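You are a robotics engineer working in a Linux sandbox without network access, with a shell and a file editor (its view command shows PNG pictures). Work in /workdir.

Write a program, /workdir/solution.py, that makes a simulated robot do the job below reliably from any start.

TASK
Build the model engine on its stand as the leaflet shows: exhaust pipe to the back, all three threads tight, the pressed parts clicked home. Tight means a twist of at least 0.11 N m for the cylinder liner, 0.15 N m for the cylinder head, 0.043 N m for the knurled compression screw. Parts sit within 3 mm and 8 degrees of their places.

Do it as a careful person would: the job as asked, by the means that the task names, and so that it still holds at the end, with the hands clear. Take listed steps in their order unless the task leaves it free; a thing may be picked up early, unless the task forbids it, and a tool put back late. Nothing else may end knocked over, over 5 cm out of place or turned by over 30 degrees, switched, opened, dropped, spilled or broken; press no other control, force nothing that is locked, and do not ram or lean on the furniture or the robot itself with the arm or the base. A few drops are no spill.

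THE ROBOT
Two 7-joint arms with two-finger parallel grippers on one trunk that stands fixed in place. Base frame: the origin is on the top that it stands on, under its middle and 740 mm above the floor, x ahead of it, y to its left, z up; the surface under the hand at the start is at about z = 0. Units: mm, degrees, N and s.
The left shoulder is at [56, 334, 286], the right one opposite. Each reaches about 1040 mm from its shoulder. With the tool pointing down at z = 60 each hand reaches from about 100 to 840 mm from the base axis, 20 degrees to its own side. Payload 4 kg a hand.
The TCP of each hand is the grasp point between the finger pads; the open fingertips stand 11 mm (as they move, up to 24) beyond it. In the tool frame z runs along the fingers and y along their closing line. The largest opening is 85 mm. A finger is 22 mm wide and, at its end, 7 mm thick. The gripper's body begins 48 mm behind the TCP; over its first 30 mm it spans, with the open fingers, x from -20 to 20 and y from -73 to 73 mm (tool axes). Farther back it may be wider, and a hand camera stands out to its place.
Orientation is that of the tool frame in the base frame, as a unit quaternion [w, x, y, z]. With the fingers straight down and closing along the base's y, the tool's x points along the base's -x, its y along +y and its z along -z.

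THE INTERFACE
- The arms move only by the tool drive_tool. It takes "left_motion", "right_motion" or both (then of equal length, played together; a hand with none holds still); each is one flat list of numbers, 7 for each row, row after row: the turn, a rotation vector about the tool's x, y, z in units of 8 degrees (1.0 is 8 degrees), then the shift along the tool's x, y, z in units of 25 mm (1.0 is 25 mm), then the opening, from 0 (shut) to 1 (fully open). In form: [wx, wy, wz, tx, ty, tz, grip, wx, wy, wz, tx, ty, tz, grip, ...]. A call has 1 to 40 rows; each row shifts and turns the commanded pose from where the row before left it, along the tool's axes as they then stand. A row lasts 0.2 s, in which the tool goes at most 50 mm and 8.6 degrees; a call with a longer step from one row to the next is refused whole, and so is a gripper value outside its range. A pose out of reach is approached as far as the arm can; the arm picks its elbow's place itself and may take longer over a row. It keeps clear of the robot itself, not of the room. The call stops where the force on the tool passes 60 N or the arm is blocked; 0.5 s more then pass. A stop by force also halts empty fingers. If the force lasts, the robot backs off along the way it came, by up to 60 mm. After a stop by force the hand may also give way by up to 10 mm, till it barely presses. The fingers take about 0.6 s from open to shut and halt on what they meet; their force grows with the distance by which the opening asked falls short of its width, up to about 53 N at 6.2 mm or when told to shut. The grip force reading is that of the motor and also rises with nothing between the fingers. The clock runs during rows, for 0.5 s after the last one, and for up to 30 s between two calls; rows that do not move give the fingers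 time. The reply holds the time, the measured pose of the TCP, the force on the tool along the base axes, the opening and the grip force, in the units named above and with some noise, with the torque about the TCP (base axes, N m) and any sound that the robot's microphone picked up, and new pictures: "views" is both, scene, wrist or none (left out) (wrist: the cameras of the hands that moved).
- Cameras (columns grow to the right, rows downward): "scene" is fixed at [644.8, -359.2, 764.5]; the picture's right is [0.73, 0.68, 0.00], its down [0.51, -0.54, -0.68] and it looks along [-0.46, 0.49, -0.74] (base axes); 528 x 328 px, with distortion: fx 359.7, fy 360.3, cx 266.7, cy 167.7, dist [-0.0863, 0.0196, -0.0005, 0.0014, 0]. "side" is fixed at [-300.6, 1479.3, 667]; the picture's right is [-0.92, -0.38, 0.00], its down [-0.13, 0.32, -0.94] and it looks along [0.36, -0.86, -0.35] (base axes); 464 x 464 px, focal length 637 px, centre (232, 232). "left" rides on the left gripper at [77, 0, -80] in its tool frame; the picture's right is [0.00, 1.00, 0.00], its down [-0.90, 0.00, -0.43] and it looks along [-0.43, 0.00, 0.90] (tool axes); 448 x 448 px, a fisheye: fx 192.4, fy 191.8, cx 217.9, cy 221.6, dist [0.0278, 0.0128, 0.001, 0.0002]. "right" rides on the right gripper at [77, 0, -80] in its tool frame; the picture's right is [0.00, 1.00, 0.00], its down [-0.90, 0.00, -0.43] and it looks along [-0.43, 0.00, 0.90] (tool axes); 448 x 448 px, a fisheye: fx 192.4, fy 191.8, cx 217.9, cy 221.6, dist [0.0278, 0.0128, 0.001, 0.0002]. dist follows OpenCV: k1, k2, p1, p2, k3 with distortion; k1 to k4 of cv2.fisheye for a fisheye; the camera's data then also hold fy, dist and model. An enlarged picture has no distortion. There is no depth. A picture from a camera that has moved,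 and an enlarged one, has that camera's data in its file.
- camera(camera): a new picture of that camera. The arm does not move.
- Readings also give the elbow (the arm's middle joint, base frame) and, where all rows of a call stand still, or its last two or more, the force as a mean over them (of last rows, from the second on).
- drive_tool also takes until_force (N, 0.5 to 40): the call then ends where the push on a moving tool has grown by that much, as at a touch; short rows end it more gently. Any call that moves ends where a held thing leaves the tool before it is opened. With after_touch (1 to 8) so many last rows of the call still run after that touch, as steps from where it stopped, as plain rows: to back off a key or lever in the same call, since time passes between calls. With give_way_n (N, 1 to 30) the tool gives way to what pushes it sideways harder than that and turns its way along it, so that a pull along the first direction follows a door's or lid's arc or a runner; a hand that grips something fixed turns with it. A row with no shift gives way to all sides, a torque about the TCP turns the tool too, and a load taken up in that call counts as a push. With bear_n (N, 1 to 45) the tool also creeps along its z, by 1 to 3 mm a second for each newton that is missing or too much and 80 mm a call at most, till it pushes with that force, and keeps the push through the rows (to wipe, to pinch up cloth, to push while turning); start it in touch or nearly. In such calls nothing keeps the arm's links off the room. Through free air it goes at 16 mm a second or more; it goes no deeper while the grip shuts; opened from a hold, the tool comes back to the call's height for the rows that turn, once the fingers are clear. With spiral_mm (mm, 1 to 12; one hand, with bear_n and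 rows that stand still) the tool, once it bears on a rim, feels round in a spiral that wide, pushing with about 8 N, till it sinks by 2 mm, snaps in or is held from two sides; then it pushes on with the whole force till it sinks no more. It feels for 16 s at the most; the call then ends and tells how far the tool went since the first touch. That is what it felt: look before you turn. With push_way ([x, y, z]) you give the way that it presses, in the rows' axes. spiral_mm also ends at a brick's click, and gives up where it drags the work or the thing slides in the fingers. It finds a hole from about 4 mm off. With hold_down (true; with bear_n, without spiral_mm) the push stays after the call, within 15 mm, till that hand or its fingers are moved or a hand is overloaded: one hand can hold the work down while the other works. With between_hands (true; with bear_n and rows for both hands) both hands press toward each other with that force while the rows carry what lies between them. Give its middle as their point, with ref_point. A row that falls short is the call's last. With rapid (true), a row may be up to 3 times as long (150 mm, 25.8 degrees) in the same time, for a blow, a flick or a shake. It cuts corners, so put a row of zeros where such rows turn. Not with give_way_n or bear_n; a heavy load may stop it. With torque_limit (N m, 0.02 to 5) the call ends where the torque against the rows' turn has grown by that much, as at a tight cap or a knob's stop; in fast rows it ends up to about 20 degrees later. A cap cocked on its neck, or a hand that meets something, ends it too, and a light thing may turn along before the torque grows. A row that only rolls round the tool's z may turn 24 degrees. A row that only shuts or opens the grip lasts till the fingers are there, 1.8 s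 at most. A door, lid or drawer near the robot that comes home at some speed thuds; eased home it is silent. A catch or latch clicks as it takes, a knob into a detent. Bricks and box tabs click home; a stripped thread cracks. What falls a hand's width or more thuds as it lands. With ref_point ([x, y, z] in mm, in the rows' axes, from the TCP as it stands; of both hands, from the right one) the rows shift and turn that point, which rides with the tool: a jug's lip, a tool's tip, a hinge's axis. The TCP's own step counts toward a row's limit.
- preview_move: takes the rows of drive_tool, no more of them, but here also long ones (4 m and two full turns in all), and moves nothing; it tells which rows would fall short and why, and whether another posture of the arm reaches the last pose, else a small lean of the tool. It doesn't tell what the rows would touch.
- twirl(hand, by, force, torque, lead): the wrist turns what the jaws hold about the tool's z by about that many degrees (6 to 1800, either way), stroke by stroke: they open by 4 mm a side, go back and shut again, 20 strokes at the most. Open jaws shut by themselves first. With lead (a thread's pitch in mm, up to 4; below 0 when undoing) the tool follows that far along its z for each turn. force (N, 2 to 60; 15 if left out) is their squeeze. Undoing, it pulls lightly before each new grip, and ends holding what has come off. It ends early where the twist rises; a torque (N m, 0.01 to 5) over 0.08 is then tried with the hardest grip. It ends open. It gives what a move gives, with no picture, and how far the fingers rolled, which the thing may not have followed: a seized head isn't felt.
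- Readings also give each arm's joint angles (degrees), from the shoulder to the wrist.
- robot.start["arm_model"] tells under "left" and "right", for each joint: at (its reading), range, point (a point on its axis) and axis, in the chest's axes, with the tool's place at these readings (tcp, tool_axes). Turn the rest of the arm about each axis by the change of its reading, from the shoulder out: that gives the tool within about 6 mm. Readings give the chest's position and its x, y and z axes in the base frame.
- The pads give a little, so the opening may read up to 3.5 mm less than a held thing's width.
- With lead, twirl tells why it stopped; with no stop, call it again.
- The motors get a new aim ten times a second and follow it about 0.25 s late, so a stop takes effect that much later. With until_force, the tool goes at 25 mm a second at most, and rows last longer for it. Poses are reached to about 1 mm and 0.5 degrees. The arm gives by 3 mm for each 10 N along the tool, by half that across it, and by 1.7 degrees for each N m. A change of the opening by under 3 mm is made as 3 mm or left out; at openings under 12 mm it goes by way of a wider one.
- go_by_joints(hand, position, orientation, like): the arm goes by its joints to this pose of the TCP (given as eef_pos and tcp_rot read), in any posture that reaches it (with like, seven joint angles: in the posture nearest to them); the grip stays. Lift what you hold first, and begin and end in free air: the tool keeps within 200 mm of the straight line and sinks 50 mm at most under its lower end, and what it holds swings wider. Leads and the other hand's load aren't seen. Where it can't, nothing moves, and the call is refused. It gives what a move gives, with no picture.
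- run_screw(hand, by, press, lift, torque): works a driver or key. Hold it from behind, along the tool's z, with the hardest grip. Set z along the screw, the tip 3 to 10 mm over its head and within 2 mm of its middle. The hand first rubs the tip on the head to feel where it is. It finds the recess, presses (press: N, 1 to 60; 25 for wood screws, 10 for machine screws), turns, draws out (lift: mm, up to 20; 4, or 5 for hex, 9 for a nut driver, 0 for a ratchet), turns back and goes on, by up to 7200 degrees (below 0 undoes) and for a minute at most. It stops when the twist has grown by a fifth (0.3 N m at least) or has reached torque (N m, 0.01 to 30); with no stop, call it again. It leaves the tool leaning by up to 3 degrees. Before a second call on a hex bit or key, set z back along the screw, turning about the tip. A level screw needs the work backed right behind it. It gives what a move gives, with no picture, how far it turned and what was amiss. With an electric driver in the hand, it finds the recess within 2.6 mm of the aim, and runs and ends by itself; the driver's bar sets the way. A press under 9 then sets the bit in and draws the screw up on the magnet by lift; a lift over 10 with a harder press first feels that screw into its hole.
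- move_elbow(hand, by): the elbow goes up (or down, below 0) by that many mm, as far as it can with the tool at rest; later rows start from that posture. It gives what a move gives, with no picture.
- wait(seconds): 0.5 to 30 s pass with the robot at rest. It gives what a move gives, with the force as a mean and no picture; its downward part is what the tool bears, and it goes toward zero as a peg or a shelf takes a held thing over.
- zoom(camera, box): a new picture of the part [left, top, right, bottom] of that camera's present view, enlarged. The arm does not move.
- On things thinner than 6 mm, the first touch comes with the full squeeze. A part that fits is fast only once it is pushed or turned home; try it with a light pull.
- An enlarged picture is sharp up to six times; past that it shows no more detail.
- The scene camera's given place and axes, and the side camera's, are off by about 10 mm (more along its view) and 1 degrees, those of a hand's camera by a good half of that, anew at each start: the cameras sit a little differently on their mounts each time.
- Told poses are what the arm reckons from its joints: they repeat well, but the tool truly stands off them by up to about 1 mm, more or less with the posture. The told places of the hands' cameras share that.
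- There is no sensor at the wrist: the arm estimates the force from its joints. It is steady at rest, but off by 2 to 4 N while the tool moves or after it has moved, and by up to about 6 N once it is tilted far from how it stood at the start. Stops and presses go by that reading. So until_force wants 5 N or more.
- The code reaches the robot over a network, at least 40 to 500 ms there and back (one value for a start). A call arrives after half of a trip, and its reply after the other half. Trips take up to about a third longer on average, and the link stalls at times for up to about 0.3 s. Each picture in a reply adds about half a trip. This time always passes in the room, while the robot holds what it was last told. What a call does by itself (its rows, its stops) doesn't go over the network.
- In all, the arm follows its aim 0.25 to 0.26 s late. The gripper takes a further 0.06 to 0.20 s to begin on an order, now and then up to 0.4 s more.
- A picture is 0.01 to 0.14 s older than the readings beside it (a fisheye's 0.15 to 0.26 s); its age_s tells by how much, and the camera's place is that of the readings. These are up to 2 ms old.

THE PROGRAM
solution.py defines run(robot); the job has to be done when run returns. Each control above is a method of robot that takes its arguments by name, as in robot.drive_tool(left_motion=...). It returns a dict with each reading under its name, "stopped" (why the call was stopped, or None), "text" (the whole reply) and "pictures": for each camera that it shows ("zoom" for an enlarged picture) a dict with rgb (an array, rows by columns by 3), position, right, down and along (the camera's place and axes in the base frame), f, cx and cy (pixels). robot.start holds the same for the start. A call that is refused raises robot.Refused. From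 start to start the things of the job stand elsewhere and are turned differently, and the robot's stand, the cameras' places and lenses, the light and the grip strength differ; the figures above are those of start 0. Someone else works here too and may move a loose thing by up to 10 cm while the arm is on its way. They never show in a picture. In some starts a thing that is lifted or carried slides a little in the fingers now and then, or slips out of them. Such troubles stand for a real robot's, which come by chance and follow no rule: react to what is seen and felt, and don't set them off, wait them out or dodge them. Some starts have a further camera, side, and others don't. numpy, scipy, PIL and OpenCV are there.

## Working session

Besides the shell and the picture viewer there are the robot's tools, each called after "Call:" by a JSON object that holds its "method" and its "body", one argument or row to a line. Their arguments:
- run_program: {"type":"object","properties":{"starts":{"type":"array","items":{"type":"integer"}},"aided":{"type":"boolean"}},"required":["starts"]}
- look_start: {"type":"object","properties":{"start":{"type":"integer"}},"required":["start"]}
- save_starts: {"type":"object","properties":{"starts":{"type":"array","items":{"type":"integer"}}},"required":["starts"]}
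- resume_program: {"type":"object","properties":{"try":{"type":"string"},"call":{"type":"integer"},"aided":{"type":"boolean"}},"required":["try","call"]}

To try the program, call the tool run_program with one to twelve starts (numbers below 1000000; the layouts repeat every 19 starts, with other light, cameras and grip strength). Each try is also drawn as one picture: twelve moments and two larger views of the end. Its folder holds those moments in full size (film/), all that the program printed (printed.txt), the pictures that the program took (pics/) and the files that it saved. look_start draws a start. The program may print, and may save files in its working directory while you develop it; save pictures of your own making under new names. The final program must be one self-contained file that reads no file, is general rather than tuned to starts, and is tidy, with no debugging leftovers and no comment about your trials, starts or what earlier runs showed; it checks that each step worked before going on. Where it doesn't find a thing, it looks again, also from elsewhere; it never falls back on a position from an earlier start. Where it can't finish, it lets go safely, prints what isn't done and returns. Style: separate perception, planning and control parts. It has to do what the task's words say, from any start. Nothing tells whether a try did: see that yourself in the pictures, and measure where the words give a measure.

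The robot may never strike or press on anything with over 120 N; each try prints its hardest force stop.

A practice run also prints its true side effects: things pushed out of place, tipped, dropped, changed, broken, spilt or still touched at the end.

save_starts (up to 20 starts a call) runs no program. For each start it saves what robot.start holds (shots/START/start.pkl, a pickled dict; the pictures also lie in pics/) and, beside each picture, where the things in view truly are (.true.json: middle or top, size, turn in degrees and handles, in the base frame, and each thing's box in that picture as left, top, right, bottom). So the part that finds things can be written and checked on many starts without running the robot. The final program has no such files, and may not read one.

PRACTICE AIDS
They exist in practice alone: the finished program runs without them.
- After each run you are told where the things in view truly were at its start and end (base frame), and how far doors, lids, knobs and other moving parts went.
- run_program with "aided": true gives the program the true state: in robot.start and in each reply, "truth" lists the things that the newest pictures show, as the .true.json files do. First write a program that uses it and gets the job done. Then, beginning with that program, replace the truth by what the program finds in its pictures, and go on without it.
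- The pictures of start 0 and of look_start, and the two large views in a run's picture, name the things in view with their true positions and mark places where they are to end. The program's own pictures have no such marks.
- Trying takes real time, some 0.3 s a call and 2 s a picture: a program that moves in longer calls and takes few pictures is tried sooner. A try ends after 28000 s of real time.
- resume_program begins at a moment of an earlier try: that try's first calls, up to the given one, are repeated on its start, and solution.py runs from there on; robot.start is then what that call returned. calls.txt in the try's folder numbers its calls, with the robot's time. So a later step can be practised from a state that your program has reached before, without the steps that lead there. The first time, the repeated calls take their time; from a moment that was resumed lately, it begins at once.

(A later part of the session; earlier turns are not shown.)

```bash
cd /workdir/dev; cat grip.py
```

```text
# ----------------------------------------------------------------------------
# Planning: grips and places to set a part down
# ----------------------------------------------------------------------------

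HOVER, SIGHT = 80.0, 70.0
PAD_HALF_WIDTH, PAD_LENGTH, BAR_LENGTH = 11.0, 34.0, 30.0
STANDING, LYING, HANGING = "standing", "lying", "as it hangs"


class Grip:
    """A tool pose that takes a part. The lean is the angle between the tool and the part's axis.
    A grip with an attitude is for setting the part down so; one without is for fitting it."""

    def __init__(self, part, pose, p, R, lean, cost):
        self.part, self.pose, self.p, self.R, self.lean, self.cost = part, pose, p, R, lean, cost
        self.held = pose.seen_from(p, R)
        self.hand = self.opening = self.posture = self.attitude = None

    def repeats(self, other, opening):
        """Whether, opened so far, the fingers would come down about where those of another grip did."""
        same_place = np.linalg.norm(self.pose.centre - other.pose.centre) < 4
        return same_place and abs(self.R[:, 1] @ other.R[:, 1]) > 0.9 and opening >= other.opening


def is_endwise(held):
    return abs(held.axis[1]) > 0.7


def is_crosswise(held):
    """Whether it is the screw, with its bar's ends toward the pads."""
    return held.shape is SCREW.shape and abs(held.rot[1, 0]) > 0.7


def span(part, held):
    """How wide a held part is between the pads."""
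    return part.shape.length if is_endwise(held) else BAR_LENGTH if is_crosswise(held) else part.width


def tool_for(held, goal):
    """The tool pose that brings a part, held so, to the goal."""
    R = goal.rot @ held.rot.T
    return goal.centre - R @ held.centre, R


def load_spheres(held):
    """Spheres that cover a part in the hand."""
    around = CLOCK_FACE @ held.rot.T
    points = [held.at(height) + (radius - 1) * around for radius, low, high in held.shape.drums if high - low > 2
              for height in np.linspace(low + 1, high - 1, 2 + int((high - low) / 14))]
    rows = [np.column_stack([np.vstack(points), np.ones(12 * len(points))])]
    if held.shape.rod:
        start, end, radius, height = held.shape.rod
        rows += [[*(held.at(height) + x * held.rot[:, 0]), radius] for x in np.linspace(start, end, 6)]
    return np.vstack(rows)


def azimuths(part, pose, all_round=False):
    """Frames about the part's axis, one for each closing line that is worth a try."""
    if part.shape.rod and not all_round:
        return [pose.rot @ turn(Z, angle) for angle in (0, 180, 15, -15, 165, -165)]
    base = turn(Z, heading(pose.axis)) @ turn(Y, pose.tilt)
    frames = [base @ turn(Z, angle) for angle in range(0, 360, 15)]
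    return [frame for frame in frames if abs(frame[2, 1]) < 0.45]


def straight_grips(part, pose):
    """Grips along the part's axis, from its top."""
    grips = []
    for extra in (0, 3, 6):
        if part.hold + extra <= part.band[1] - 4 and pose.tilt < 58:
            p = pose.at(part.hold + extra + fingertip(part.width))
            grips += [Grip(part, pose, p, frame @ DOWN, 0.0, extra / 6 + abs(frame[2, 1]))
                      for frame in azimuths(part, pose)]
    return grips


def pad_places(part, lean):
    """Places of the part's middle between the pads, as tool x and z, and how surely each holds it."""
    x, z = square_grid(30, 1.0).T
    z = z + fingertip(part.width) - 10
    along = np.array([np.sin(np.radians(lean)), -np.cos(np.radians(lean))])
    heights = np.arange(part.band[0] + 0.25, part.band[1], 0.5) - part.shape.length / 2
    lengths = []
    for off in (-1.8, 1.8):
        u = x[:, None] + heights * along[0] - off * along[1]
        v = fingertip(part.width) - (z[:, None] + heights * along[1] + off * along[0])
        lengths.append(0.5 * np.sum((np.abs(u) < PAD_HALF_WIDTH) & (v > 0) & (v < PAD_LENGTH), axis=1))
    sureness = np.minimum(np.minimum(*lengths), 16.0) - 0.03 * np.hypot(x, z - fingertip(part.width) + 6)
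    lowest = (fingertip(part.width) - z) * along[1] - x * along[0] - PAD_HALF_WIDTH * abs(along[0]) + part.shape.length / 2
    for radius, _, high in part.shape.drums:
        if radius > part.width / 2 + 1:
            sureness[lowest - PAD_LENGTH * max(0, along[1]) < high + 3] = 0
    return np.column_stack([x, 0 * x, z])[sureness > 3], sureness[sureness > 3]


def tip_heights(part, places, R, middle_height):
    """How high the fingertips' lowest corner is when the part's middle is at that height."""
    corners = np.array([[x, y * (part.width / 2 + 10), fingertip(part.width)] for x in (-11, 11) for y in (-1, 1)])
    return middle_height + (corners @ R[2]).min() - places @ R[2]


def from_above(frames):
    return [R for R in frames if R[2, 2] < -0.48 and R[2, 0] > -0.75]


def turning_grips(part, pose, attitude):
    """Grips with which the part can be set down standing, or else lying, on a flat top."""
    grips = []
    rest_height = part.shape.length / 2 if attitude == STANDING else BAR_LENGTH / 2 if part is SCREW else part.shape.radius
    for lean in range(-150, 151, 5):
        pitch = rest_pitch(lean, attitude)
        frames = from_above(frame @ turn(Y, lean) @ DOWN for frame in azimuths(part, pose))
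        if not frames or not -48 <= pitch <= 61:
            continue
        places, sureness = pad_places(part, lean)
        spare = tip_heights(part, places, tool_frame(0, pitch), rest_height)
        for R in frames:
            room = np.minimum(spare, tip_heights(part, places, R, pose.centre[2] - pose.bottom()))
            for least in (2.0, 4.0, 8.0):
                if (room >= least).any():
                    best = np.argmax(np.where(room >= least, sureness, -1))
                    cost = 6 / sureness[best] + 1 / least + 2 * abs(R[2, 1]) + (pitch / 90) ** 2 + (1 + R[2, 2]) * 0.8
                    grips.append(Grip(part, pose, pose.centre - R @ places[best], R, lean, cost))
    return grips


def rest_pitch(lean, attitude):
    return lean - np.copysign(90, lean) if attitude == LYING else lean


def bar_grips(pose, leans):
    """Grips for the screw where it lies on its side, so that its bar is about level and in the pads' way.
    They close on the bar's ends, or on the higher end and the knurl."""
    if abs(pose.axis[2]) > 0.6:
        return []
    grips, bar, across = [], pose.at(pose.shape.rod[3]), unit(np.cross(Z, pose.axis))
    level = Pose(pose.shape, pose.centre, np.column_stack([across, np.cross(pose.axis, across), pose.axis]))
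    for lean in np.outer(leans, (-1, 1)).ravel():
        for R in from_above(level.rot @ turn(Z, side) @ turn(Y, lean) @ DOWN for side in (-90, 90)):
            corner = R @ [-PAD_HALF_WIDTH * np.clip(3 * R[2, 0], -1, 1), 0, fingertip(BAR_LENGTH)]
            grips += [Grip(SCREW, level, np.append(bar[:2], pose.bottom() + room) - corner, R, lean, 2 + room)
                      for room in (1.0, 2.0, 3.0)]
    return grips


def righting_grips(part, pose):
    """Grips with which a part can be brought upright."""
    grips = turning_grips(part, pose, STANDING)
    return [grip for grip in grips if abs(grip.lean) <= 60] + bar_grips(pose, (35, 40, 45)) if part is SCREW else grips


def side_grips(part, pose):
    """Grips across the part at any lean, also with the pads' edges alone."""
    grips = []
    for lean in range(-180, 180, 15):
        places, sureness = pad_places(part, lean)
        for R in from_above(frame @ turn(Y, lean) @ DOWN for frame in azimuths(part, pose, part is RING)):
            room = tip_heights(part, places, R, pose.centre[2] - pose.bottom())
            for least in (2.5, 6.0, 12.0):
                for side in (-1, 0, 1):
                    fit = (room >= least) & (side * places[:, 0] >= 7 * abs(side))
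                    if fit.any():
                        best = np.argmax(np.where(fit, sureness, -1))
                        cost = 12 / sureness[best] + 1 / least + 2 * abs(R[2, 1]) + 1 + R[2, 2] + abs(side) / 2
                        grips.append(Grip(part, pose, pose.centre - R @ places[best], R, lean, cost))
    return grips


def end_grips(part, pose):
    """Grips from end to end, for a part that lies along something."""
    if abs(pose.axis[2]) > 0.3:
        return []
    across = unit(np.cross(Z, pose.axis))
    frame, tip = np.column_stack([across, pose.axis, np.cross(across, pose.axis)]), fingertip(part.shape.length)
    frames = from_above(frame @ turn(Z, flip) @ turn(Y, pitch) for flip in (0, 180) for pitch in range(-60, 61, 15))
    return [Grip(part, pose, pose.centre - R @ [x, 0, tip - depth], R, 90.0, 4 / depth + abs(x) / 5 + 1 + R[2, 2])
            for R in frames for x in (-6, -3, 0, 3, 6) for depth in (3, 5, 7, 10)]


def reachable(hand, p, R, spheres, without, least, hover=HOVER):
    """For tool poses that are come to from above: the postures over them, and their costs (inf if barred)."""
    planner, rises = hand.planner, (0.0, 12.0, 30.0, 55.0, hover)
    room = np.min([planner.hand_room(p + rise * Z, R, spheres, without) for rise in rises], axis=0)
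    cost, above = np.full(len(p), np.inf), np.zeros((len(p), 7))
    free = np.flatnonzero(room >= least)
    if len(free):
        q, strain = planner.postures(p[free], R[free])
        above[free], found = hand.chain.refine(p[free] + rises[-1] * Z, R[free], q)
        inside = ((above[free] > hand.chain.low + 4) & (above[free] < hand.chain.high - 4)).all(axis=1)
        clear = np.minimum(planner.arm_room(q), planner.arm_room(above[free])) > 12
        wide = np.min([planner.hand_room(p[free] + rise * Z, R[free], spheres[spheres[:, 2] < -20], without)
                       for rise in (rises[0], rises[-1])], axis=0)
        tightness = 0.8 / room[free].clip(0.5) + 5 / wide.clip(1)
        cost[free] = np.where(found & inside & clear & (wide > 4), strain + tightness, np.inf)
    return above, cost


def feasible(grips, hand, limit=160):
    """Those of the grips that the hand can take, the best first."""
    found = []
    grips = sorted(grips, key=lambda grip: grip.cost)
    for first in range(0, len(grips), limit):
        batch = grips[first:first + limit]
        part, own = batch[0].part, batch[0].pose.solids()
        width = span(part, batch[0].held)
        p, R = np.array([grip.p for grip in batch]), np.array([grip.R for grip in batch])
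        shut = hand_spheres(width + 2)
        barred = (distance_to(own, np.einsum("nij,mj->nmi", R, shut[:, :3]) + p[:, None]) - shut[:, 3]).min(axis=1) < 0
        for play, penalty in ((14, 0.0), (7, 0.4)):
            blocked = [any(grip.repeats(other, width + play) for other in hand.scene.blocked) for grip in batch]
            todo = np.flatnonzero(~(barred | blocked))
            if not len(todo):
                continue
            spheres = np.vstack([hand_spheres(width), hand_spheres(width + play)])
            above, cost = reachable(hand, p[todo], R[todo], spheres, (part,), 1.2)
            for i, posture, extra in zip(todo, above, cost):
                if np.isfinite(extra):
                    grip = copy.copy(batch[i])
                    grip.hand, grip.opening, grip.posture = hand, width + play, posture
                    grip.cost += extra + penalty
                    found.append(grip)
                    barred[i] = True
        if len(found) >= 12:
            break
    return sorted(found, key=lambda grip: grip.cost)


def goal_costs(hand, part, held, goals, hover=HOVER):
    """For poses that a held part might be brought to: the postures over them and their costs."""
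    tools = [tool_for(held, goal) for goal in goals]
    p, R = np.array([tool[0] for tool in tools]), np.array([tool[1] for tool in tools])
    spheres = np.vstack([hand_spheres(span(part, held) + play) for play in (0, 9)])
    above, cost = reachable(hand, p, R, spheres, (part,), 0.8, hover)
    return above, cost + (above[:, 6] / 200) ** 2 + np.abs(above - hand.q).sum(axis=1) / 400


def best_goal(hand, part, held, goals, hover=HOVER, extra=0.0):
    above, cost = goal_costs(hand, part, held, goals, hover)
    best = int(np.argmin(cost + extra))
    return goals[best], above[best], (cost + extra)[best]


def best_approach(hands, p, R, opening, without, roll=None):
    """Of several tool poses for an empty hand the best: the hand, the pose and the posture over it."""
    p = np.broadcast_to(p, (len(R), 3))
    for hand in hands:
        above, cost = reachable(hand, p, R, hand_spheres(opening), without, 0.8, 60.0)
        cost += np.abs(above - hand.q).max(axis=1) / 300 if roll is None else np.abs(hand.chain.roll(above) - roll) / 100
        best = cost.argmin()
        if np.isfinite(cost[best]):
            return hand, p[best], R[best], above[best]
    raise NoWay("neither hand can get at the engine")


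def onward_costs(hands, part, goals):
    """How well a part that was laid down in each of these poses could then be stood up."""
    grips = sorted(righting_grips(part, goals[0]), key=lambda grip: grip.cost)
    samples = [next((grip for grip in grips if grip.lean * side > 0), None) for side in (-1, 1)]
    costs = [goal_costs(hand, part, goals[0].seen_from(grip.p, grip.R), goals)[1] for hand in hands for grip in samples if grip]
    return np.min(costs + [np.full(len(goals), 20.0)], axis=0)


def plan_rest(hand, part, held, tool, attitude, gap=0.0):
    """Where to set down a part that a tool at this pose holds: the part's pose there, the posture over that
    and the cost; None if there is no place."""
    lean = np.degrees(np.arctan2(held.axis[0], -held.axis[2]))
    resting = held.carried(tool[0], tool[1] if attitude == HANGING else tool_frame(0, rest_pitch(lean, attitude)))
    height = resting.centre[2] - resting.bottom() + gap
    for rank, spot in enumerate(hand.planner.scene.free_spots(part, resting.centre)[:6]):
        goals = [Pose(part.shape, spot + height * Z, turn(Z, yaw) @ resting.rot) for yaw in range(0, 360, 20)]
        onward = onward_costs((hand, hand.planner.other), part, goals) if abs(resting.tilt - 90) < 20 else 0.0
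        goal, posture, cost = best_goal(hand, part, held, goals, extra=onward)
        if np.isfinite(cost):
            return goal, posture, cost + 0.3 * rank
    return None


def plan_any_rest(hand, attitude):
    """Where to set down what a hand holds, in this attitude if that can be done."""
    for attitude, gap in ((attitude, 0), (STANDING, 0), (LYING, 0), (HANGING, 0), (HANGING, 8), (STANDING, 8)):
        rest = plan_rest(hand, hand.part, hand.held, (hand.p, hand.R), attitude, gap)
        if rest:
            return rest[:2]
    raise NoWay("there is no place to put the %s" % hand.part.name)


def best_grip(options):
    """Of pairs of cost and grip the cheapest grip, if possible one that the arm gets to by a plain way; or None."""
    grips = [grip for _, grip in sorted(options, key=lambda option: option[0])]
    plain = (grip for grip in grips if grip.hand.planner.plain_way(
        np.append(PARKED[:6], grip.posture[6]), grip.posture, hand_spheres(grip.opening)))
    return next(plain, grips[0]) if grips else None


def plan_fitting(hands, step, pose, stand):
    """A grip with which the part can go straight to its place, or None. The first hand is preferred.
    The screw cannot be stood up on its tip, so it may be taken at a slant."""
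    part, options = step.part, []
    grips = straight_grips(part, pose) or (righting_grips(part, pose) if part is SCREW else [])
    for rank, hand in enumerate(hands):
        for grip in feasible(grips, hand)[:6]:
            cost = best_goal(hand, part, grip.held, step.goals(stand), step.entry + SIGHT)[2]
            if np.isfinite(cost):
                options.append((grip.cost + cost + 0.8 * rank, grip))
    return best_grip(options)


def plan_carrying(hands, grips, attitude):
    """The best of the grips for setting their part down in the open in this attitude, or None."""
    options = []
    for rank, hand in enumerate(hands):
        best_by_lean = {}
        for grip in feasible(grips, hand):
            best_by_lean.setdefault(grip.lean, grip)
        for grip in list(best_by_lean.values())[:4]:
            rest, grip.attitude = plan_rest(hand, grip.part, grip.held, (grip.p, grip.R), attitude), attitude
            if rest:
                options.append((grip.cost + rest[2] + 0.6 * rank, grip))
    return best_grip(options)


def plan_turning(hands, part, pose):
    """A grip with which to stand the part up, or else to lay it down, or None."""
    if part is SCREW:
        return plan_carrying(hands, turning_grips(part, pose, LYING) + bar_grips(pose, (60, 90, 120)), LYING)
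    return (plan_carrying(hands, righting_grips(part, pose) + straight_grips(part, pose), STANDING)
            or plan_carrying(hands, turning_grips(part, pose, LYING), LYING))


def plan_moving(hands, part, pose):
    """Any grip with which to get the part out of a tight place, or None."""
    return plan_carrying(hands, side_grips(part, pose), HANGING) or plan_carrying(hands, end_grips(part, pose), HANGING)
```

```bash
cd /workdir/dev; cat hand.py lookout.py
```

```text
# ----------------------------------------------------------------------------
# Control: one arm
# ----------------------------------------------------------------------------

class Hand:
    """Moves one arm and keeps its latest readings and what it holds."""

    def __init__(self, robot, name, scene):
        self.robot, self.name, self.scene = robot, name, scene
        self.chain = Chain(robot.start, name)
        self.planner = Planner(name, self.chain, scene)
        self.lens = robot.start["pictures"][name]
        self.mount = np.zeros(3), np.eye(3)
        self.offset = np.zeros(3)
        self.part = self.held = None
        self.read(robot.start)
        self.opening = min(self.width, FULL_OPENING)

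    def read(self, reply):
        self.p = np.array(reply[self.name + "_eef_pos"], float) + self.offset
        self.R = from_quat(reply[self.name + "_tcp_rot"])
        self.q = np.array(reply[self.name + "_joint angles"], float)
        self.width = float(reply[self.name + "_width"])
        self.force = np.array(reply[self.name + "_force"], float)
        self.stopped = reply["stopped"] or ""
        self.scene.listen(reply)
        if self.part and "held thing left" in self.stopped:
            self.lose()

    def lose(self):
        part, pose = self.part, self.load()
        self.part = self.held = None
        self.scene.note_fall(part, pose)
        raise Lost("the %s slipped out of the fingers" % part.name)

    @property
    def roll(self):
        return float(self.chain.roll(self.q))

    def load(self):
        """The pose of the held part."""
        return self.held.carried(self.p, self.R)

    def spheres(self):
        return np.vstack([hand_spheres(self.width)] + ([load_spheres(self.held)] if self.held else []))

    def holds(self, least, most):
        """Whether the fingers have halted on something whose width is in this range."""
        return max(least - 4.5, self.opening + 0.8) < self.width < most + 2.5

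    def fingers(self):
        tip = fingertip(self.width)
        return [Box(self.p + self.R @ [0, side * (self.width / 2 + 7), tip - 25], [22, 13, 50], self.R) for side in (-1, 1)]

    def in_sight(self):
        """What stands in the way of the hand's own camera."""
        return self.fingers() + (self.load().solids() if self.held else [])

    def solids(self):
        joints = self.chain.forward(self.q[None])[2][0]
        links = [Cylinder(joints[a] - 40 * unit(joints[b] - joints[a]), joints[b] + 40 * unit(joints[b] - joints[a]),
                          ARM_RADIUS) for a, b in ((1, 3), (3, 5), (5, 6))]
        return links + [Box(self.p + self.R @ [15, 0, -70], [180, 150, 200], self.R)]

    def row(self, shift=(0, 0, 0), spin=(0, 0, 0)):
        return [*(np.array(spin) / 8), *(np.array(shift) / 25), self.opening / FULL_OPENING]

    def drive(self, rows, **options):
        for first in range(0, len(rows), 40):
            motion = [float(v) for row in rows[first:first + 40] for v in row]
            self.read(self.robot.drive_tool(**{self.name + "_motion": motion}, **options))
            if self.stopped:
                break

    def follow(self, p, R, **options):
        """Leads the tool along a row of poses that begins where it is."""
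        self.drive([self.row(R[i].T @ (p[i + 1] - p[i]), np.degrees(to_rotvec(R[i].T @ R[i + 1])))
                    for i in range(len(p) - 1)], **options)

    def line(self, p, R=None, step=25.0, **options):
        spin = np.zeros(3) if R is None else to_rotvec(self.R.T @ R)
        count = int(max(np.linalg.norm(p - self.p) / step, np.degrees(np.linalg.norm(spin)) / 8)) + 1
        t = np.linspace(0, 1, count + 1)[:, None]
        self.follow(self.p + t * (p - self.p), self.R @ from_rotvec(t * spin), **options)

    def swing(self, centre, degrees, rate=6.0, lead=0.0, **options):
        """Turns the tool clockwise about the upright through a point, sinking by the lead for each turn.
        Returns how far it went."""
        angles = np.linspace(0, degrees, int(abs(degrees) / rate) + 2)[:, None]
        turns, before = from_rotvec(-np.radians(angles) * Z), self.R
        self.follow(centre + turns @ (self.p - centre) - angles / 360 * lead * Z, turns @ self.R, **options)
        return wrap(-heading((self.R @ before.T)[:, 0]) - degrees / 2) + degrees / 2

    def settle(self, p, R, within=0.5):
        """Corrects what the arm falls short of a pose, and tells whether nothing stood against it."""
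        before = self.force
        for _ in range(4):
            spin = np.degrees(to_rotvec(self.R.T @ R))
            if np.linalg.norm(self.p - p) < within and np.linalg.norm(spin) < 0.6:
                break
            self.drive([self.row(0.7 * self.R.T @ (p - self.p), 0.7 * spin)])
            if self.force[2] - before[2] > 12:
                return False
        return True

    def descend(self, p, R, within=0.5):
        """Goes down to a pose in free air, and tells whether it met nothing on the way."""
        self.line(p + 2 * Z, R, step=5, until_force=11)
        return np.linalg.norm(self.p - p) < 6 and self.settle(p, R, within)

    def bear(self, force, **options):
        """Pushes straight down."""
        self.drive([self.row()] * 4, bear_n=force, push_way=(self.R.T @ -Z).tolist(), **options)

    def rise(self, by):
        self.line(self.p + by * Z, step=12)

    def back_off(self):
        """Draws the hand up if it is close to something."""
        if not self.parked and self.planner.room(self.q[None], self.spheres())[0] < 10:
            self.rise(HOVER)

    def set_opening(self, width):
        self.opening = float(np.clip(width, 0, FULL_OPENING))
        self.drive([self.row()])

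    def twirl(self, degrees, torque):
        """Turns a threaded part stroke by stroke. Returns how far the fingers rolled and whether the twist was reached."""
        reply = self.robot.twirl(hand=self.name, by=degrees, force=20, torque=torque, lead=float(np.sign(degrees)))
        self.read(reply)
        self.opening = min(self.width, FULL_OPENING)
        return abs(float(reply["fingers rolled"])), "torque asked" in self.stopped

    def travel(self, goal):
        """Goes to a posture by a free way, with the other arm out of the way."""
        self.planner.other.park()
        self.go(self.planner.route(self.q, goal, self.spheres()))

    def try_travel(self, goal):
        """Tells whether there is a way to a posture, and takes it if so."""
        try:
            stops = self.planner.route(self.q, goal, self.spheres())
        except NoWay:
            return False
        self.planner.other.park()
        self.go(stops)
        return True

    def go(self, stops):
        for q in stops:
            p, R, _, _ = self.chain.forward(q[None])
            try:
                self.read(self.robot.go_by_joints(hand=self.name, position=p[0].tolist(), orientation=to_quat(R[0]),
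                                                  like=q.tolist()))
            except self.robot.Refused:
                t = np.linspace(0, 1, 2 + int(np.abs(q - self.q).sum() / 3))[:, None]
                self.follow(*self.chain.forward(self.q + t * (q - self.q))[:2])
            if self.stopped:
                raise NoWay("the %s arm was stopped: %s" % (self.name, self.stopped))

    @property
    def parked(self):
        return np.abs(self.q - PARKED)[:6].max() < 12

    def park(self):
        if not self.parked:
            self.go(self.planner.route(self.q, np.append(PARKED[:6], self.q[6]), self.spheres()))
            self.planner.other.planner.other_solids = self.solids()

    def camera(self):
        """The place and axes of the hand's camera."""
        axes = self.R @ CAMERA_AXES
        return self.p + self.R @ CAMERA_AT + axes @ self.mount[0], axes @ self.mount[1]

    def zoom(self, target, radius):
        """An enlarged picture of the ball of this radius about a point. From then on the tool's place is
        reckoned from that picture's camera, so that it agrees with what the picture shows."""
        place, axes = self.camera()
        rim = target + radius * CLOCK_FACE @ frame_about(target - place).T
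        pixels = fisheye_pixels(self.lens, (rim - place) @ axes)
        middle = (pixels.min(axis=0) + pixels.max(axis=0)) / 2
        half = max(12.0, np.ptp(pixels, axis=0).max() / 2)
        size = np.array(self.lens["rgb"].shape[1::-1])
        box = np.concatenate([np.clip(middle - half, 0, size - 16), np.clip(middle + half, 16, size)])
        reply = self.robot.zoom(camera=self.name, box=[int(round(v)) for v in box])
        self.scene.listen(reply)
        picture = reply["pictures"]["zoom"]
        change = picture["position"] - self.R @ CAMERA_AT - self.p
        self.p, self.offset = self.p + change, self.offset + change
        return View(picture, self)


# ----------------------------------------------------------------------------
# Control: leading the cameras about
# ----------------------------------------------------------------------------

SWEEPS = [[(x, y) for y in (380, 190, 0, -380, -190) for x in (170, 440)],
          [(x, y) for y in (480, 285, 95, -480, -285, -95) for x in (110, 320)]]
GOOD_FIT, FAIR_FIT, POOR_FIT = 0.5, 0.4, 0.33


class Lookout:
    """Takes the pictures that are needed and keeps the scene up to date."""

    def __init__(self, hands, scene):
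        self.hands, self.scene = hands, scene

    def handiest(self, point):
        """Both hands, first the one that is better placed for a point."""
        def awkwardness(hand):
            reach = np.linalg.norm((point - hand.chain.base)[:2])
            return max(reach - 330, 4 * (330 - reach)) - 80 * (not hand.parked)
        return sorted(self.hands, key=awkwardness)

    def screened(self, views, thing):
        """Tells the views what may hide a thing from them."""
        for view in views:
            view.blockers = view.near_things + self.scene.screens() + self.scene.things((thing,))
        return views

    def view_from(self, hand, point, radius, distance, toward, screens=()):
        """A list of the picture from that side, which is empty if the camera cannot get there."""
        posture = choose_view(hand, point, radius, distance, toward, screens)
        return [hand.zoom(point, radius)] if posture is not None and hand.try_travel(posture) else []

    def views_around(self, hand, point, radius, distance, screens=()):
        views, first = [], heading(hand.camera()[0] - point)
        for bearing, tilt in ((0, 28), (120, 28), (240, 28), (60, 28), (180, 28), (300, 28), (0, 0)):
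            if len(views) < 3:
                views += self.view_from(hand, point, radius, distance, slanted(first + bearing, tilt), screens)
        return views

    def views_from_above(self, stations):
        return [view for x, y in stations
                for view in self.view_from(self.hands[int(y < -50)], np.array([x, y, 10.0]), 185, 460, Z)]

    def views_over(self, point):
        return self.views_from_above([point[:2] + [0, 70], point[:2] - [0, 70]])

    def survey(self):
        """Maps the table and finds how the hands' cameras sit."""
        views = []
        for stations in SWEEPS:
            views += self.views_from_above(stations)
            board = find_board(views)
            self.scene.stand = board and find_stand(views, board)
            if self.scene.stand:
                break
        else:
            raise NoWay("the board with the stand is not to be seen")
        self.map_table(views)
        for hand in self.handiest(self.scene.stand.centre):
            self.calibrate(hand)
        self.map_table(views)
        if len(self.scene.rough) < len(KIT):
            self.map_table(views + self.views_from_above(SWEEPS[1]))

    def survey_again(self):
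        self.review()
        self.map_table(self.views_from_above(SWEEPS[0]))

    def map_table(self, views):
        scene = self.scene
        loose = [part for part in KIT if part not in scene.mounted]
        board = find_board(views) or scene.board
        scene.furnish(board)
        scene.fixed.pop("leaflet", None)
        leaflet = Overview(views, board, scene.screens() + scene.things(loose)).find_leaflet()
        scene.fixed["leaflet"] = leaflet or Box(board.centre + board.rot @ [330, 0, 140], [200, 700, 300], board.rot)
        overview = Overview(views, board, scene.screens() + scene.things(loose))
        scene.rough = overview.find_parts(loose)
        scene.poses = {part: pose for part, pose in scene.poses.items() if part not in scene.rough}
        scene.fixed.pop("unseen", None)
        scene.fixed["clutter"] = overview.find_clutter(scene.rough)
        log("map", board.centre, scene.stand.centre, leaflet is not None, [(p.name[-4:], miss(p, q)) for p, q in scene.rough.items()])

    def calibrate(self, hand):
        views = []
        for _ in range(2):
            for posture in calibration_postures(hand, self.scene.stand):
                if hand.try_travel(posture):
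                    views.append(hand.zoom(self.scene.stand.at([0, 0, 35]), 115))
            stand = calibrate(hand, views, self.scene.stand)
            log("calibrated", hand.name, len(views), stand.centre, stand.yaw, stand.fit, hand.mount[0])
            if stand.fit > 0.45:
                self.scene.stand = stand
                return
            hand.mount, views = (np.zeros(3), np.eye(3)), []
            self.find_stand_again()
        raise NoWay("the %s camera does not show the stand well enough" % hand.name)

    def find_stand_again(self):
        scene = self.scene
        stand = find_stand(self.views_over(scene.stand.centre), scene.board, scene.stand if scene.mounted else None)
        if stand is None:
            raise NoWay("the stand is no longer to be seen")
        scene.move_stand(stand)

    def locate(self, part):
        """The exact pose of a part. It is sought at its last place, then around there, then all over the table."""
        scene, best = self.scene, Pose(part.shape, np.zeros(3), np.eye(3))
        for places in self.likely_places(part):
            for place in places:
                if best.fit < GOOD_FIT:
                    best = max(best, self.measure(part, place) or best, key=lambda pose: pose.fit)
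            if best.fit > (POOR_FIT if part in scene.mounted else FAIR_FIT):
                break
        if best.fit < POOR_FIT:
            raise NoWay("the %s is nowhere to be seen" % part.name)
        scene.forget(part)
        scene.poses[part] = best
        if part is SCREW and best.tilt < 5 and abs(best.foot[2] - BOARD_SIZE[2]) < 3:
            scene.fixed["holder"] = Cylinder(best.foot, best.foot + 14 * Z, 12.5)
        return best

    def likely_places(self, part):
        """Lists of places to seek a part at, each from a wider look than the one before."""
        scene = self.scene
        if scene.place_of(part) is not None:
            yield [scene.place_of(part)]
            if part in scene.mounted:
                self.review()
                yield [scene.place_of(part)]
                scene.mounted.discard(part)
            yield self.sightings(part, self.views_over(scene.place_of(part)))
        yield self.sightings(part, self.views_from_above(SWEEPS[0]))
        yield self.sightings(part, self.views_over(scene.stand.centre), scene.stand.plate())
        yield self.sightings(part, self.views_from_above(SWEEPS[1]))

    def sightings(self, part, views, plate=None):
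        scene = self.scene
        screens = scene.screens() + scene.things((part, "plate") if plate else (part,))
        places = Overview(views, scene.board, screens).sightings(part, plate) if views else []
        return [place + bool(plate) * Stand.PLATE * Z for place in places]

    def measure(self, part, near):
        """The pose that suits the part best near a point, or None if the place cannot be seen."""
        scene, views = self.scene, []
        screens = scene.screens() + scene.things((part,)) + [scene.fixed["clutter"]]
        for hand in self.handiest(near):
            if len(views) < 2:
                views += self.views_around(hand, near, part.shape.reach + 16, 215, screens)
        if len(self.screened(views, part)) < 2:
            return None
        poses = [track(scene.poses[part], views, 5, 3, 4)] if part in scene.mounted else []
        poses = [find_rod(pose, views) if part.shape.rod else pose for pose in poses]
        if not any(pose.fit > GOOD_FIT for pose in poses):
            poses.append(search(part.shape, near, views))
        pose = best_of(poses)
        pose = rested(pose.flipped() if part.even and pose.tilt > 90 else pose, views, scene.level_at(pose.centre))
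        log("measured", part.name, views[0].hand.name, len(views), pose.centre, "tilt %.1f fit %.2f" % (pose.tilt, pose.fit), true_of(part))
        return pose

    def glance(self, hand, thing, pose, reach, point=None):
        """Follows a thing in one picture from where the hand is."""
        view = hand.zoom(pose.centre, pose.shape.reach + 12) if point is None else hand.zoom(point, 45)
        return track(pose, self.screened([view], thing), reach)

    def follow_engine(self, hand, thing, point):
        """Shifts the whole engine to where the stand, or a part on it, is seen. Tells whether it was seen."""
        scene = self.scene
        known = scene.stand if thing == "stand" else scene.poses[thing]
        seen = self.glance(hand, thing, known, 6, point if thing == "stand" else None)
        log("follow", getattr(thing, "name", thing), seen.centre - known.centre, "fit %.2f" % seen.fit)
        shift = seen.centre - known.centre
        found = seen.fit > POOR_FIT and np.linalg.norm(shift) < 4.2
        if found:
            scene.move_stand(seen if thing == "stand" else scene.stand.moved(np.append(shift, 0 * Z)))
        return found

    def gripped(self, hand, part, pose):
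        """How a part sits between the pads that have just closed on it, in the tool's frame."""
        pose = pose.seen_from(hand.p, hand.R)
        square = unit(pose.axis * (Y if is_endwise(pose) else X + Z))
        pose = pose.moved(np.append(-pose.centre[1] * Y, np.cross(pose.axis, square)))
        view = hand.zoom(hand.p + hand.R @ pose.centre, part.shape.reach + 12)
        expected, views = pose.carried(hand.p, hand.R), self.screened([view], part)
        if is_crosswise(pose):
            expected = find_rod(track(expected, views, 5, 0.3, 4), views, range(-90, 90, 3))
        prior = expected, stiffness((0.6, 0.6, 0.3), (0.8, 0.8, 3))
        seen = refine(expected, views, with_rod=False, prior=prior).seen_from(hand.p, hand.R)
        log("gripped", seen.centre - pose.centre, np.degrees(np.cross(pose.axis, seen.axis)), hand.p + hand.R @ seen.centre, true_of(part))
        return seen

    def check_held(self, hand):
        """Looks how the part sits in the hand, and tells whether it has kept its seat."""
        if hand.width < hand.opening + 0.8:
            hand.lose()
        view = hand.zoom(hand.load().centre, hand.part.shape.reach + 12)
        view.blockers, before = hand.fingers(), hand.held
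        seen = find_in_hand(hand.load(), view, hand.p + hand.R[:, 2] * (fingertip(hand.width) - 8), hand.R[:, 1])
        hand.held = seen.seen_from(hand.p, hand.R)
        log("in hand", hand.held.centre - before.centre, np.degrees(np.cross(before.axis, hand.held.axis)), "fit %.2f" % seen.fit, seen.centre, true_of(hand.part))
        return np.linalg.norm(hand.held.centre - before.centre) < 2 and angle_between(hand.held.axis, before.axis) < 3

    def review(self):
        """Pictures of the engine from three sides; the stand is followed in them."""
        scene = self.scene
        for _ in range(2):
            hand = next((hand for hand in self.hands if hand.part), self.handiest(scene.stand.centre)[0])
            views = self.views_around(hand, scene.stand.at([0, 0, 70]), 105, 270)
            if views:
                stand = track(scene.stand, self.screened(views, "stand"), 9)
                log("review", hand.name, len(views), stand.centre, stand.yaw, stand.fit)
                if stand.fit > POOR_FIT:
                    scene.move_stand(stand)
                    return views
            self.find_stand_again()
        raise NoWay("the engine cannot be made out")

    def inspect(self, step, views):
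        """How a part sits on the engine in the pictures of a review."""
        part = step.part
        expected = step.goal(self.scene.stand, self.scene.poses[part].yaw)
        pose = track(expected, self.screened(views, part), 3, 3, 2)
        pose = find_rod(pose, views) if part.shape.rod else pose
        self.scene.poses[part] = step.goal(self.scene.stand, pose.yaw)
        log("inspect", part.name, pose.centre - expected.centre, "tilt %.1f yaw %.1f fit %.2f" % (pose.tilt, pose.yaw, pose.fit), true_of(part))
        return pose

    def confirms(self, step, views):
        pose = self.inspect(step, views)
        return pose.fit > POOR_FIT and step.is_home(pose, self.scene.stand)

    def pipe_error(self):
        """By how many degrees the exhaust pipe points away from the back."""
        return wrap(self.inspect(step_of(RING), self.review()).yaw - self.scene.stand.yaw)

    def bar_lag(self, hand):
        """By how many degrees the screw's bar lags behind the open fingers that stand around it."""
        yaw = heading(hand.R[:, 0])
        screw = Pose(SCREW.shape, hand.p - (SCREW.hold + fingertip(SCREW.width) - SCREW.shape.length / 2) * Z, turn(Z, yaw))
        views = self.screened([hand.zoom(screw.centre + 8 * Z, 26)], SCREW)
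        screw = find_rod(track(screw, views, 3, 1.5), views, range(-12, 50, 2))
        log("bar", wrap(screw.yaw - yaw, 180), screw.centre, screw.fit, true_of(SCREW))
        return wrap(screw.yaw - yaw, 180)
```

```bash
cd /workdir/dev; cat handler.py job.py end.txt rec.py
```

```text
# ----------------------------------------------------------------------------
# Control: taking, setting down and fitting parts
# ----------------------------------------------------------------------------

PROBES = np.array([radius * turn(Z, angle)[:, 0] for radius, count in ((0.0, 1), (1.2, 6), (2.3, 12))
                   for angle in np.arange(count) * 360 / count])


class Handler:
    def __init__(self, hands, scene, lookout):
        self.hands, self.scene, self.lookout = hands, scene, lookout

    def take(self, grip):
        """Takes a part and lifts it."""
        hand, part, width = grip.hand, grip.part, span(grip.part, grip.held)
        hand.set_opening(grip.opening)
        hand.travel(grip.posture)
        seen = self.lookout.glance(hand, part, grip.pose, 3)
        log("hover", hand.name, "lean", grip.lean, seen.centre - grip.pose.centre, "fit %.2f" % seen.fit)
        if seen.fit < 0.3 or np.linalg.norm(seen.centre - grip.pose.centre) > 3.5:
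            raise Lost("the %s is no longer where it was seen" % part.name)
        p = grip.p + seen.centre - grip.pose.centre
        if not hand.descend(p, grip.R):
            self.scene.blocked.append(grip)
            raise Lost("the fingers met something on the way to the %s" % part.name)
        least = part.width if is_crosswise(grip.held) else width
        hand.set_opening(least - part.squeeze)
        if not hand.holds(least, width):
            hand.set_opening(grip.opening)
            raise Lost("the fingers did not close on the %s" % part.name)
        hand.held, hand.part = self.lookout.gripped(hand, part, seen), part
        self.scene.forget(part)
        hand.rise(HOVER)

    def let_go(self, hand, pose, rise):
        self.scene.poses[hand.part], width = pose, span(hand.part, hand.held)
        hand.part = hand.held = None
        hand.set_opening(width + 9)
        hand.rise(rise)

    def set_down(self, hand, attitude=STANDING):
        """Puts the held part on a free place of the board."""
        for _ in range(3):
            goal, posture = plan_any_rest(hand, attitude)
            log("set down at", goal.centre, goal.tilt)
            hand.travel(posture)
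            if self.lookout.check_held(hand):
                break
        p, R = tool_for(hand.held, goal)
        if hand.descend(p + 5 * Z, R, 1.0):
            hand.line(p - 4 * Z, R, step=1.0, until_force=5)
        log("set down", hand.p - p)
        self.let_go(hand, hand.load(), HOVER)

    def insert(self, hand, step):
        """Brings the held part onto its seat, and tells whether it got there."""
        for _ in range(5):
            goal, posture, cost = best_goal(hand, step.part, hand.held, step.goals(self.scene.stand), step.entry + SIGHT)
            if not np.isfinite(cost) or (step.light_host and self.scene.clicks < 0):
                break
            hand.travel(posture)
            if not self.lookout.check_held(hand):
                continue
            if not self.lookout.follow_engine(hand, step.host, goal.at(step.entry - step.rest)):
                self.lookout.review()
            elif self.lower(hand, step, step.goal(self.scene.stand, goal.yaw)):
                return True
        return False

    def lower(self, hand, step, goal):
        """Lowers the held part over its seat. If it lands on the rim, it feels round for the seat; on a light host,
        which a sideways push would work loose, it tries the spots nearby from above instead."""
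        p, R = tool_for(hand.held, goal)
        for aim in p + (PROBES if step.light_host else PROBES[:1]):
            if not hand.descend(aim + (step.entry + 4) * Z, R, 0.35):
                break
            hand.line(aim + (step.rest - 1.5) * Z, R, step=2, until_force=6)
            log("touch", hand.p - p)
            hand.bear(7)
            log("bear", hand.p - p, "rest", step.rest)
            if hand.p[2] - p[2] > step.seated_under and not step.light_host:
                hand.bear(9, spiral_mm=4)
                log("spiral", hand.p - p, hand.stopped)
            beside, over = np.linalg.norm((hand.p - p)[:2]), hand.p[2] - p[2]
            if beside > 4.5 or over < -4.5:
                break
            if over < step.seated_under:
                return True
            hand.rise(4)
        hand.line(p + (step.entry + SIGHT) * Z, R, step=10)
        return False

    def free_hands(self):
        """Draws the hands back from whatever they are close to, and empties them."""
        for hand in self.hands:
            hand.back_off()
            if hand.part:
                self.set_down(hand)

    def put_down_here(self, hand):
        """Lowers the held part until it rests on whatever is below."""
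        hand.line(hand.p - hand.load().bottom() * Z, step=4, until_force=6)
        self.let_go(hand, hand.load(), HOVER)


# ----------------------------------------------------------------------------
# Control: making parts fast
# ----------------------------------------------------------------------------

TWIST, KNURL_TWIST = 0.3, 0.25
PRESSES, LAST_PUSH = (15, 22, 30, 38, 45), 16.0
BAR_ROOM, BAR_PLAY, PIPE_AT = 40.0, 22.0, 36.0


class Fastener:
    def __init__(self, scene, lookout):
        self.scene, self.lookout = scene, lookout
        self.silent = []

    def come_to(self, part, height, opening, yaws=range(0, 360, 15), roll=None):
        """Brings a hand down over a seated part, with the TCP at this height over the part's foot."""
        def place():
            return self.scene.poses[part].foot + height * Z

        frames = np.array([tool_frame(yaw) for yaw in yaws])
        hands = self.lookout.handiest(place())
        hand, _, R, posture = best_approach(hands, place(), frames, opening, (part,), roll)
        hand.set_opening(opening)
        hand.travel(posture)
        if not self.lookout.follow_engine(hand, HEAD if part is SCREW else part, None):
            raise Lost("the %s is not on its seat" % part.name)
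        if not hand.descend(place(), R, 0.4):
            raise Lost("the fingers met something at the %s" % part.name)
        return hand

    def tighten(self, part):
        """Screws a part down until a further turn no longer moves it."""
        hand = self.come_to(part, part.hold + fingertip(part.width), part.width + 9)
        for _ in range(7):
            rolled, reached = hand.twirl(1500, TWIST)
            log("twirl", rolled, reached, hand.p)
            if reached and rolled < 20:
                break
        hand.rise(HOVER)
        return reached and rolled < 20

    def start_screw(self, hand):
        """Turns the screw into its thread while it is still held."""
        upright = angle_between(hand.R[:, 2], -Z) < 10
        degrees = min(120.0 if upright else 45.0, 150 - hand.roll)
        hand.swing(hand.load().centre, max(0.0, degrees), lead=1.0, torque_limit=KNURL_TWIST)

    def tighten_screw(self):
        """Turns the knurl half a turn at a time, with the bar between the pads, until the pads slip on it."""
        yaw = self.scene.poses[SCREW].yaw
        hand = self.come_to(SCREW, SCREW.hold + fingertip(SCREW.width), BAR_ROOM, (yaw, yaw + 180), roll=-70)
        centre, lowest, stiff, tight = hand.p.copy(), hand.p[2] - 3, False, False
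        hand.swing(centre, -self.lookout.bar_lag(hand), rate=8)
        for _ in range(20):
            hand.set_opening(SCREW.width - 3)
            if not hand.holds(SCREW.width, SCREW.width):
                hand.set_opening(BAR_ROOM)
                raise Lost("the fingers did not close on the %s" % SCREW.name)
            if stiff:
                rolled = hand.swing(centre, BAR_PLAY, lead=1.0)
            else:
                rolled = hand.swing(centre, np.clip(90 - hand.roll, 40, 180), lead=1.0, torque_limit=KNURL_TWIST)
            stopped = bool(hand.stopped)
            hand.set_opening(BAR_ROOM)
            lag = self.lookout.bar_lag(hand)
            log("stroke", rolled, stopped, hand.p - centre, hand.name, hand.roll)
            tight, stiff = stiff and rolled > 12 and lag > rolled - 8, stopped or lag > 8
            if tight or (rolled < 12 and not stopped):
                break
            hand.swing(centre, -lag - 180 * (hand.roll - lag > 45), rate=8)
            centre[2] = max(centre[2] - (rolled - lag) / 360, lowest)
            hand.settle(centre, tool_frame(heading(hand.R[:, 1]) - 90))
        hand.rise(HOVER)
        return tight

    def press(self, part):
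        """Presses a part home with the shut fingertips, harder and harder until it clicks.
        One that has borne the hardest push twice is left as it is."""
        hand = self.come_to(part, part.shape.length + fingertip(0) + 6, 0.0)
        start = hand.p.copy()
        hand.line(start - 12 * Z, step=2, until_force=6)
        log("press touch", hand.p - start + 6 * Z)
        for force in PRESSES:
            hand.bear(force)
            log("press", force, hand.p - start + 6 * Z, self.scene.clicks)
            if self.scene.clicks > 0:
                break
        else:
            hand.line(hand.p - LAST_PUSH * Z, step=1.5)
            log("last push", hand.p - start + 6 * Z, self.scene.clicks, hand.stopped)
        hand.line(start + HOVER * Z, step=12)
        if self.scene.clicks <= 0:
            self.silent.append(part)
        return self.scene.clicks > 0 or self.silent.count(part) > 1

    def aim_pipe(self):
        """Sets the exhaust pipe to the back, which can be done until the head clamps its ring."""
        for _ in range(6):
            if abs(self.lookout.pipe_error()) < 4 or abs(error := self.lookout.pipe_error()) < 4:
                return True
            self.turn_pipe(error)
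        return False

    def turn_pipe(self, error):
        """Takes the exhaust pipe loosely between the fingers and swings it round."""
        ring = self.scene.poses[RING]
        frames = np.array([tool_frame(ring.yaw + flip, pitch) for flip in (0, 180) for pitch in (-30, -15, 0, 15, 30)])
        places = ring.centre + PIPE_AT * ring.rot[:, 0] - (fingertip(12) - 6) * frames[:, :, 2]
        hand, p, R, posture = best_approach(self.lookout.handiest(ring.centre), places, frames, 24.0, (RING,))
        hand.set_opening(24)
        hand.travel(posture)
        hand.zoom(ring.centre, 60)
        if hand.descend(p, R):
            hand.set_opening(10)
            hand.swing(ring.centre, np.clip(error, -40, 40), rate=3, until_force=12)
            hand.set_opening(24)
        hand.rise(HOVER)


# ----------------------------------------------------------------------------
# The job
# ----------------------------------------------------------------------------

ATTEMPTS, SURVEYS, SETBACKS = 16, 3, 3
NEARBY = 170.0


class Job:
    def __init__(self, robot):
        self.scene = Scene(robot.start)
        self.hands = [Hand(robot, name, self.scene) for name in ("left", "right")]
        for hand, other in zip(self.hands, self.hands[::-1]):
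            hand.planner.other, hand.planner.other_solids = other, other.solids()
        self.lookout = Lookout(self.hands, self.scene)
        self.handler = Handler(self.hands, self.scene, self.lookout)
        self.fastener = Fastener(self.scene, self.lookout)
        self.done = []

    def build(self):
        self.prepare()
        self.assemble()

    def prepare(self):
        for hand in self.hands:
            hand.rise(max(0.0, 390 - hand.p[2]))
        for _ in range(SURVEYS):
            try:
                for hand in self.hands:
                    hand.back_off()
                    hand.park()
                return self.lookout.survey()
            except NoWay as trouble:
                print("Looking again: %s." % trouble)
        raise NoWay("the table could not be made out")

    def assemble(self):
        """Takes the steps in their order, and goes back by one if its part has come loose."""
        for _ in range(SETBACKS + 1):
            try:
                for step in STEPS[len(self.done):]:
                    checkpoint(self, step.part.name.split()[-1])
                    self.install(step)
                    self.done.append(step)
                break
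            except Loose as trouble:
                print("Going back: %s." % trouble)
                self.done.pop()
        self.look_over()

    def install(self, step):
        """Works on a step until it is seen to be done. If troubles pile up, the whole table is looked at anew."""
        self.scene.clicks, fast, troubles, surveys = 0, False, 0, 0
        for _ in range(ATTEMPTS):
            try:
                self.handler.free_hands()
                if troubles >= 3:
                    if surveys == SURVEYS:
                        break
                    troubles, surveys = 0, surveys + 1
                    self.lookout.survey_again()
                if fast or self.seat(step):
                    fast = self.fasten(step)
                    if fast and self.lookout.confirms(step, self.lookout.review()):
                        return
                    fast = fast and step.fastening is not None
            except Loose:
                raise
            except Exception as trouble:
                print("Looking again: %s." % trouble)
                log("LOST", repr(trouble), "" if isinstance(trouble, (Lost, NoWay)) else __import__("traceback").format_exc())
                fast, troubles = False, troubles + (1 if isinstance(trouble, Lost) else 3)
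        raise NoWay("the %s would not go on" % step.part.name)

    def seat(self, step):
        """Brings a part a move nearer to its seat, and tells whether it is on it."""
        part, scene = step.part, self.scene
        pose = self.lookout.locate(part)
        if not step.is_seated(pose, scene.stand):
            grip = self.choose_grip(step, pose)
            self.handler.take(grip)
            if grip.attitude:
                self.handler.set_down(grip.hand, grip.attitude)
                return False
            if not self.handler.insert(grip.hand, step):
                self.handler.set_down(grip.hand)
                self.check_host(step)
                return False
            if part is SCREW:
                self.fastener.start_screw(grip.hand)
            self.handler.let_go(grip.hand, step.goal(scene.stand, grip.hand.load().yaw, step.rest), step.entry + 40)
        scene.mounted.add(part)
        return part not in (RING, HEAD) or self.fastener.aim_pipe()

    def choose_grip(self, step, pose):
        """A grip that fits the part or turns it upright; failing that, one that moves it, or a neighbour, into the open."""
        part, scene, hands = step.part, self.scene, self.lookout.handiest(pose.centre)
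        loose = [other for other in KIT if other not in scene.mounted and scene.place_of(other) is not None]
        gaps = {other: np.linalg.norm(scene.place_of(other) - pose.centre) for other in loose if other is not part}
        neighbours = sorted((other for other in gaps if gaps[other] < NEARBY), key=gaps.get)
        for other in [None] + [other for other in neighbours if other in scene.rough]:
            if other:
                self.lookout.locate(other)
            grip = plan_fitting(hands, step, pose, scene.stand) or plan_turning(hands, part, pose)
            if grip:
                return grip
        for other in [part] + [other for other in neighbours if other is not SCREW]:
            grip = plan_moving(hands, other, scene.poses[other])
            if grip:
                return grip
        scene.blocked.clear()
        raise NoWay("there is no way to take hold of the %s" % part.name)

    def check_host(self, step):
        if step.light_host:
            if self.scene.clicks < 0 or not self.lookout.confirms(step_of(step.host), self.lookout.review()):
                raise Loose("the %s has come loose" % step.host.name)

    def fasten(self, step):
        if step.fastening == "thread":
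            return self.fastener.tighten(step.part)
        if step.fastening == "knurl":
            return self.fastener.tighten_screw()
        return step.fastening is None or self.fastener.press(step.part)

    def look_over(self):
        """Takes a step off the list of those done if its part is no longer seen at its place."""
        doubtful = [step for step in self.done if step.part not in (LINER, PISTON)]
        for _ in range(3):
            views = self.lookout.review() if doubtful else []
            doubtful = [step for step in doubtful if not self.lookout.confirms(step, views)]
        self.done = [step for step in self.done if step not in doubtful]

    def finish(self):
        """Leaves the hands empty and clear."""
        for attempt in range(4):
            try:
                for hand in self.hands:
                    if hand.part and attempt > 1:
                        self.handler.put_down_here(hand)
                self.handler.free_hands()
                for hand in self.hands:
                    hand.park()
                return
            except Exception as trouble:
                print("Clearing the hands: %s." % trouble)

    def report(self):
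        left = [step.part.name for step in STEPS if step not in self.done]
        print("Not done: %s." % ", ".join(left) if left else "The engine is built.")
        for part in KIT:
            if self.fastener.silent.count(part) > 1:
                print("No click was heard from the %s." % part.name)


def run(robot):
    job = Job(robot)
    try:
        job.build()
    except Exception as trouble:
        print("Giving up: %s." % trouble)
    job.finish()
    job.report()


# ---- development only ----
import pickle, time
np.set_printoptions(precision=2, suppress=True, linewidth=170)
class Recorder:
    def __init__(s, robot, verbose=False):
        s.robot=robot; s.start=robot.start; s.Refused=robot.Refused; s.log=[]; s.verbose=verbose; s.tag=''
    def __getattr__(s, name):
        f=getattr(s.robot,name)
        def g(**k):
            try: r=f(**k)
            except s.Refused as x:
                s.log.append((name,k,{'refused':str(x),'pictures':{}},s.tag)); note('   REFUSED',len(s.log),name,str(x)[:150]); raise
            e={a:b for a,b in r.items() if a!='pictures'}
            e['pictures']={c:{a:(b if a!='rgb' else cv2.imencode('.png',b)[1]) for a,b in p.items()} for c,p in (r.get('pictures') or {}).items()}
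            s.log.append((name,k,e,s.tag))
            if r.get('truth'): TRUE.update(truth(r))
            x=extra(r)
            if name not in('zoom','camera') and (s.verbose or (any(w in x for w in ('sound','hear','click','crack','thud','stopped','block')) and 'changed by as much' not in x and 'torque asked' not in x)): note('   >',len(s.log),name,x[:400])
            return r
        return g
    def save(s):
        pickle.dump({'start':s.start,'log':s.log},open('log.pkl','wb'))
def truth(r):
    return {t['name']:t for t in r['truth']}
def extra(r):
    keys=('clock','left_','right_','chest ')
    return ' | '.join(l for l in r['text'].split('\n') if not l.startswith(keys) and 'joints allow' not in l)

TRUE={}
TRACE=[None]
def note(*a): print(*a,file=TRACE[0],flush=True)
def true_of(part):
    for n,t in TRUE.items():
        if part.name in n: return 'true %s t%s y%s'%(t['centre'],t['tilt'],t['yaw'])
    return ''
def log(*a): note('[%d]'%len(REC.log),*[round(v,2) if isinstance(v,float) else v for v in a])
def miss(part,q):
    for n,t in TRUE.items():
        if part.name in n: return round(float(np.linalg.norm((q-t['centre'])[:2])))
class _P(pickle.Pickler):
    def persistent_id(s,o):
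        if isinstance(o,Recorder): return 'rec'
        if isinstance(o,Part): return 'p:'+o.name
        if isinstance(o,Shape): return 's:'+[p.name for p in KIT if p.shape is o][0]
        if isinstance(o,type) and o.__name__ in globals() and globals()[o.__name__] is o and o.__module__==__name__: return 'c:'+o.__name__
class _U(pickle.Unpickler):
    def persistent_load(s,i):
        if i=='rec': return REC
        if i[0]=='c': return globals()[i[2:]]
        p=[p for p in KIT if p.name==i[2:]][0]
        return p if i[0]=='p' else p.shape
def checkpoint(obj,name):
    _P(open('cp_%s.pkl'%name,'wb'),protocol=1).dump(obj); note('CP',name,len(REC.log))
def restore(path): return _U(open(path,'rb')).load()
def run(robot):
    global REC
    TRACE[0]=open('trace.txt','w')
    REC=Recorder(robot)
    if robot.start.get('truth'): TRUE.update(truth(robot.start))
    try: main(REC)
    finally: REC.save()
```

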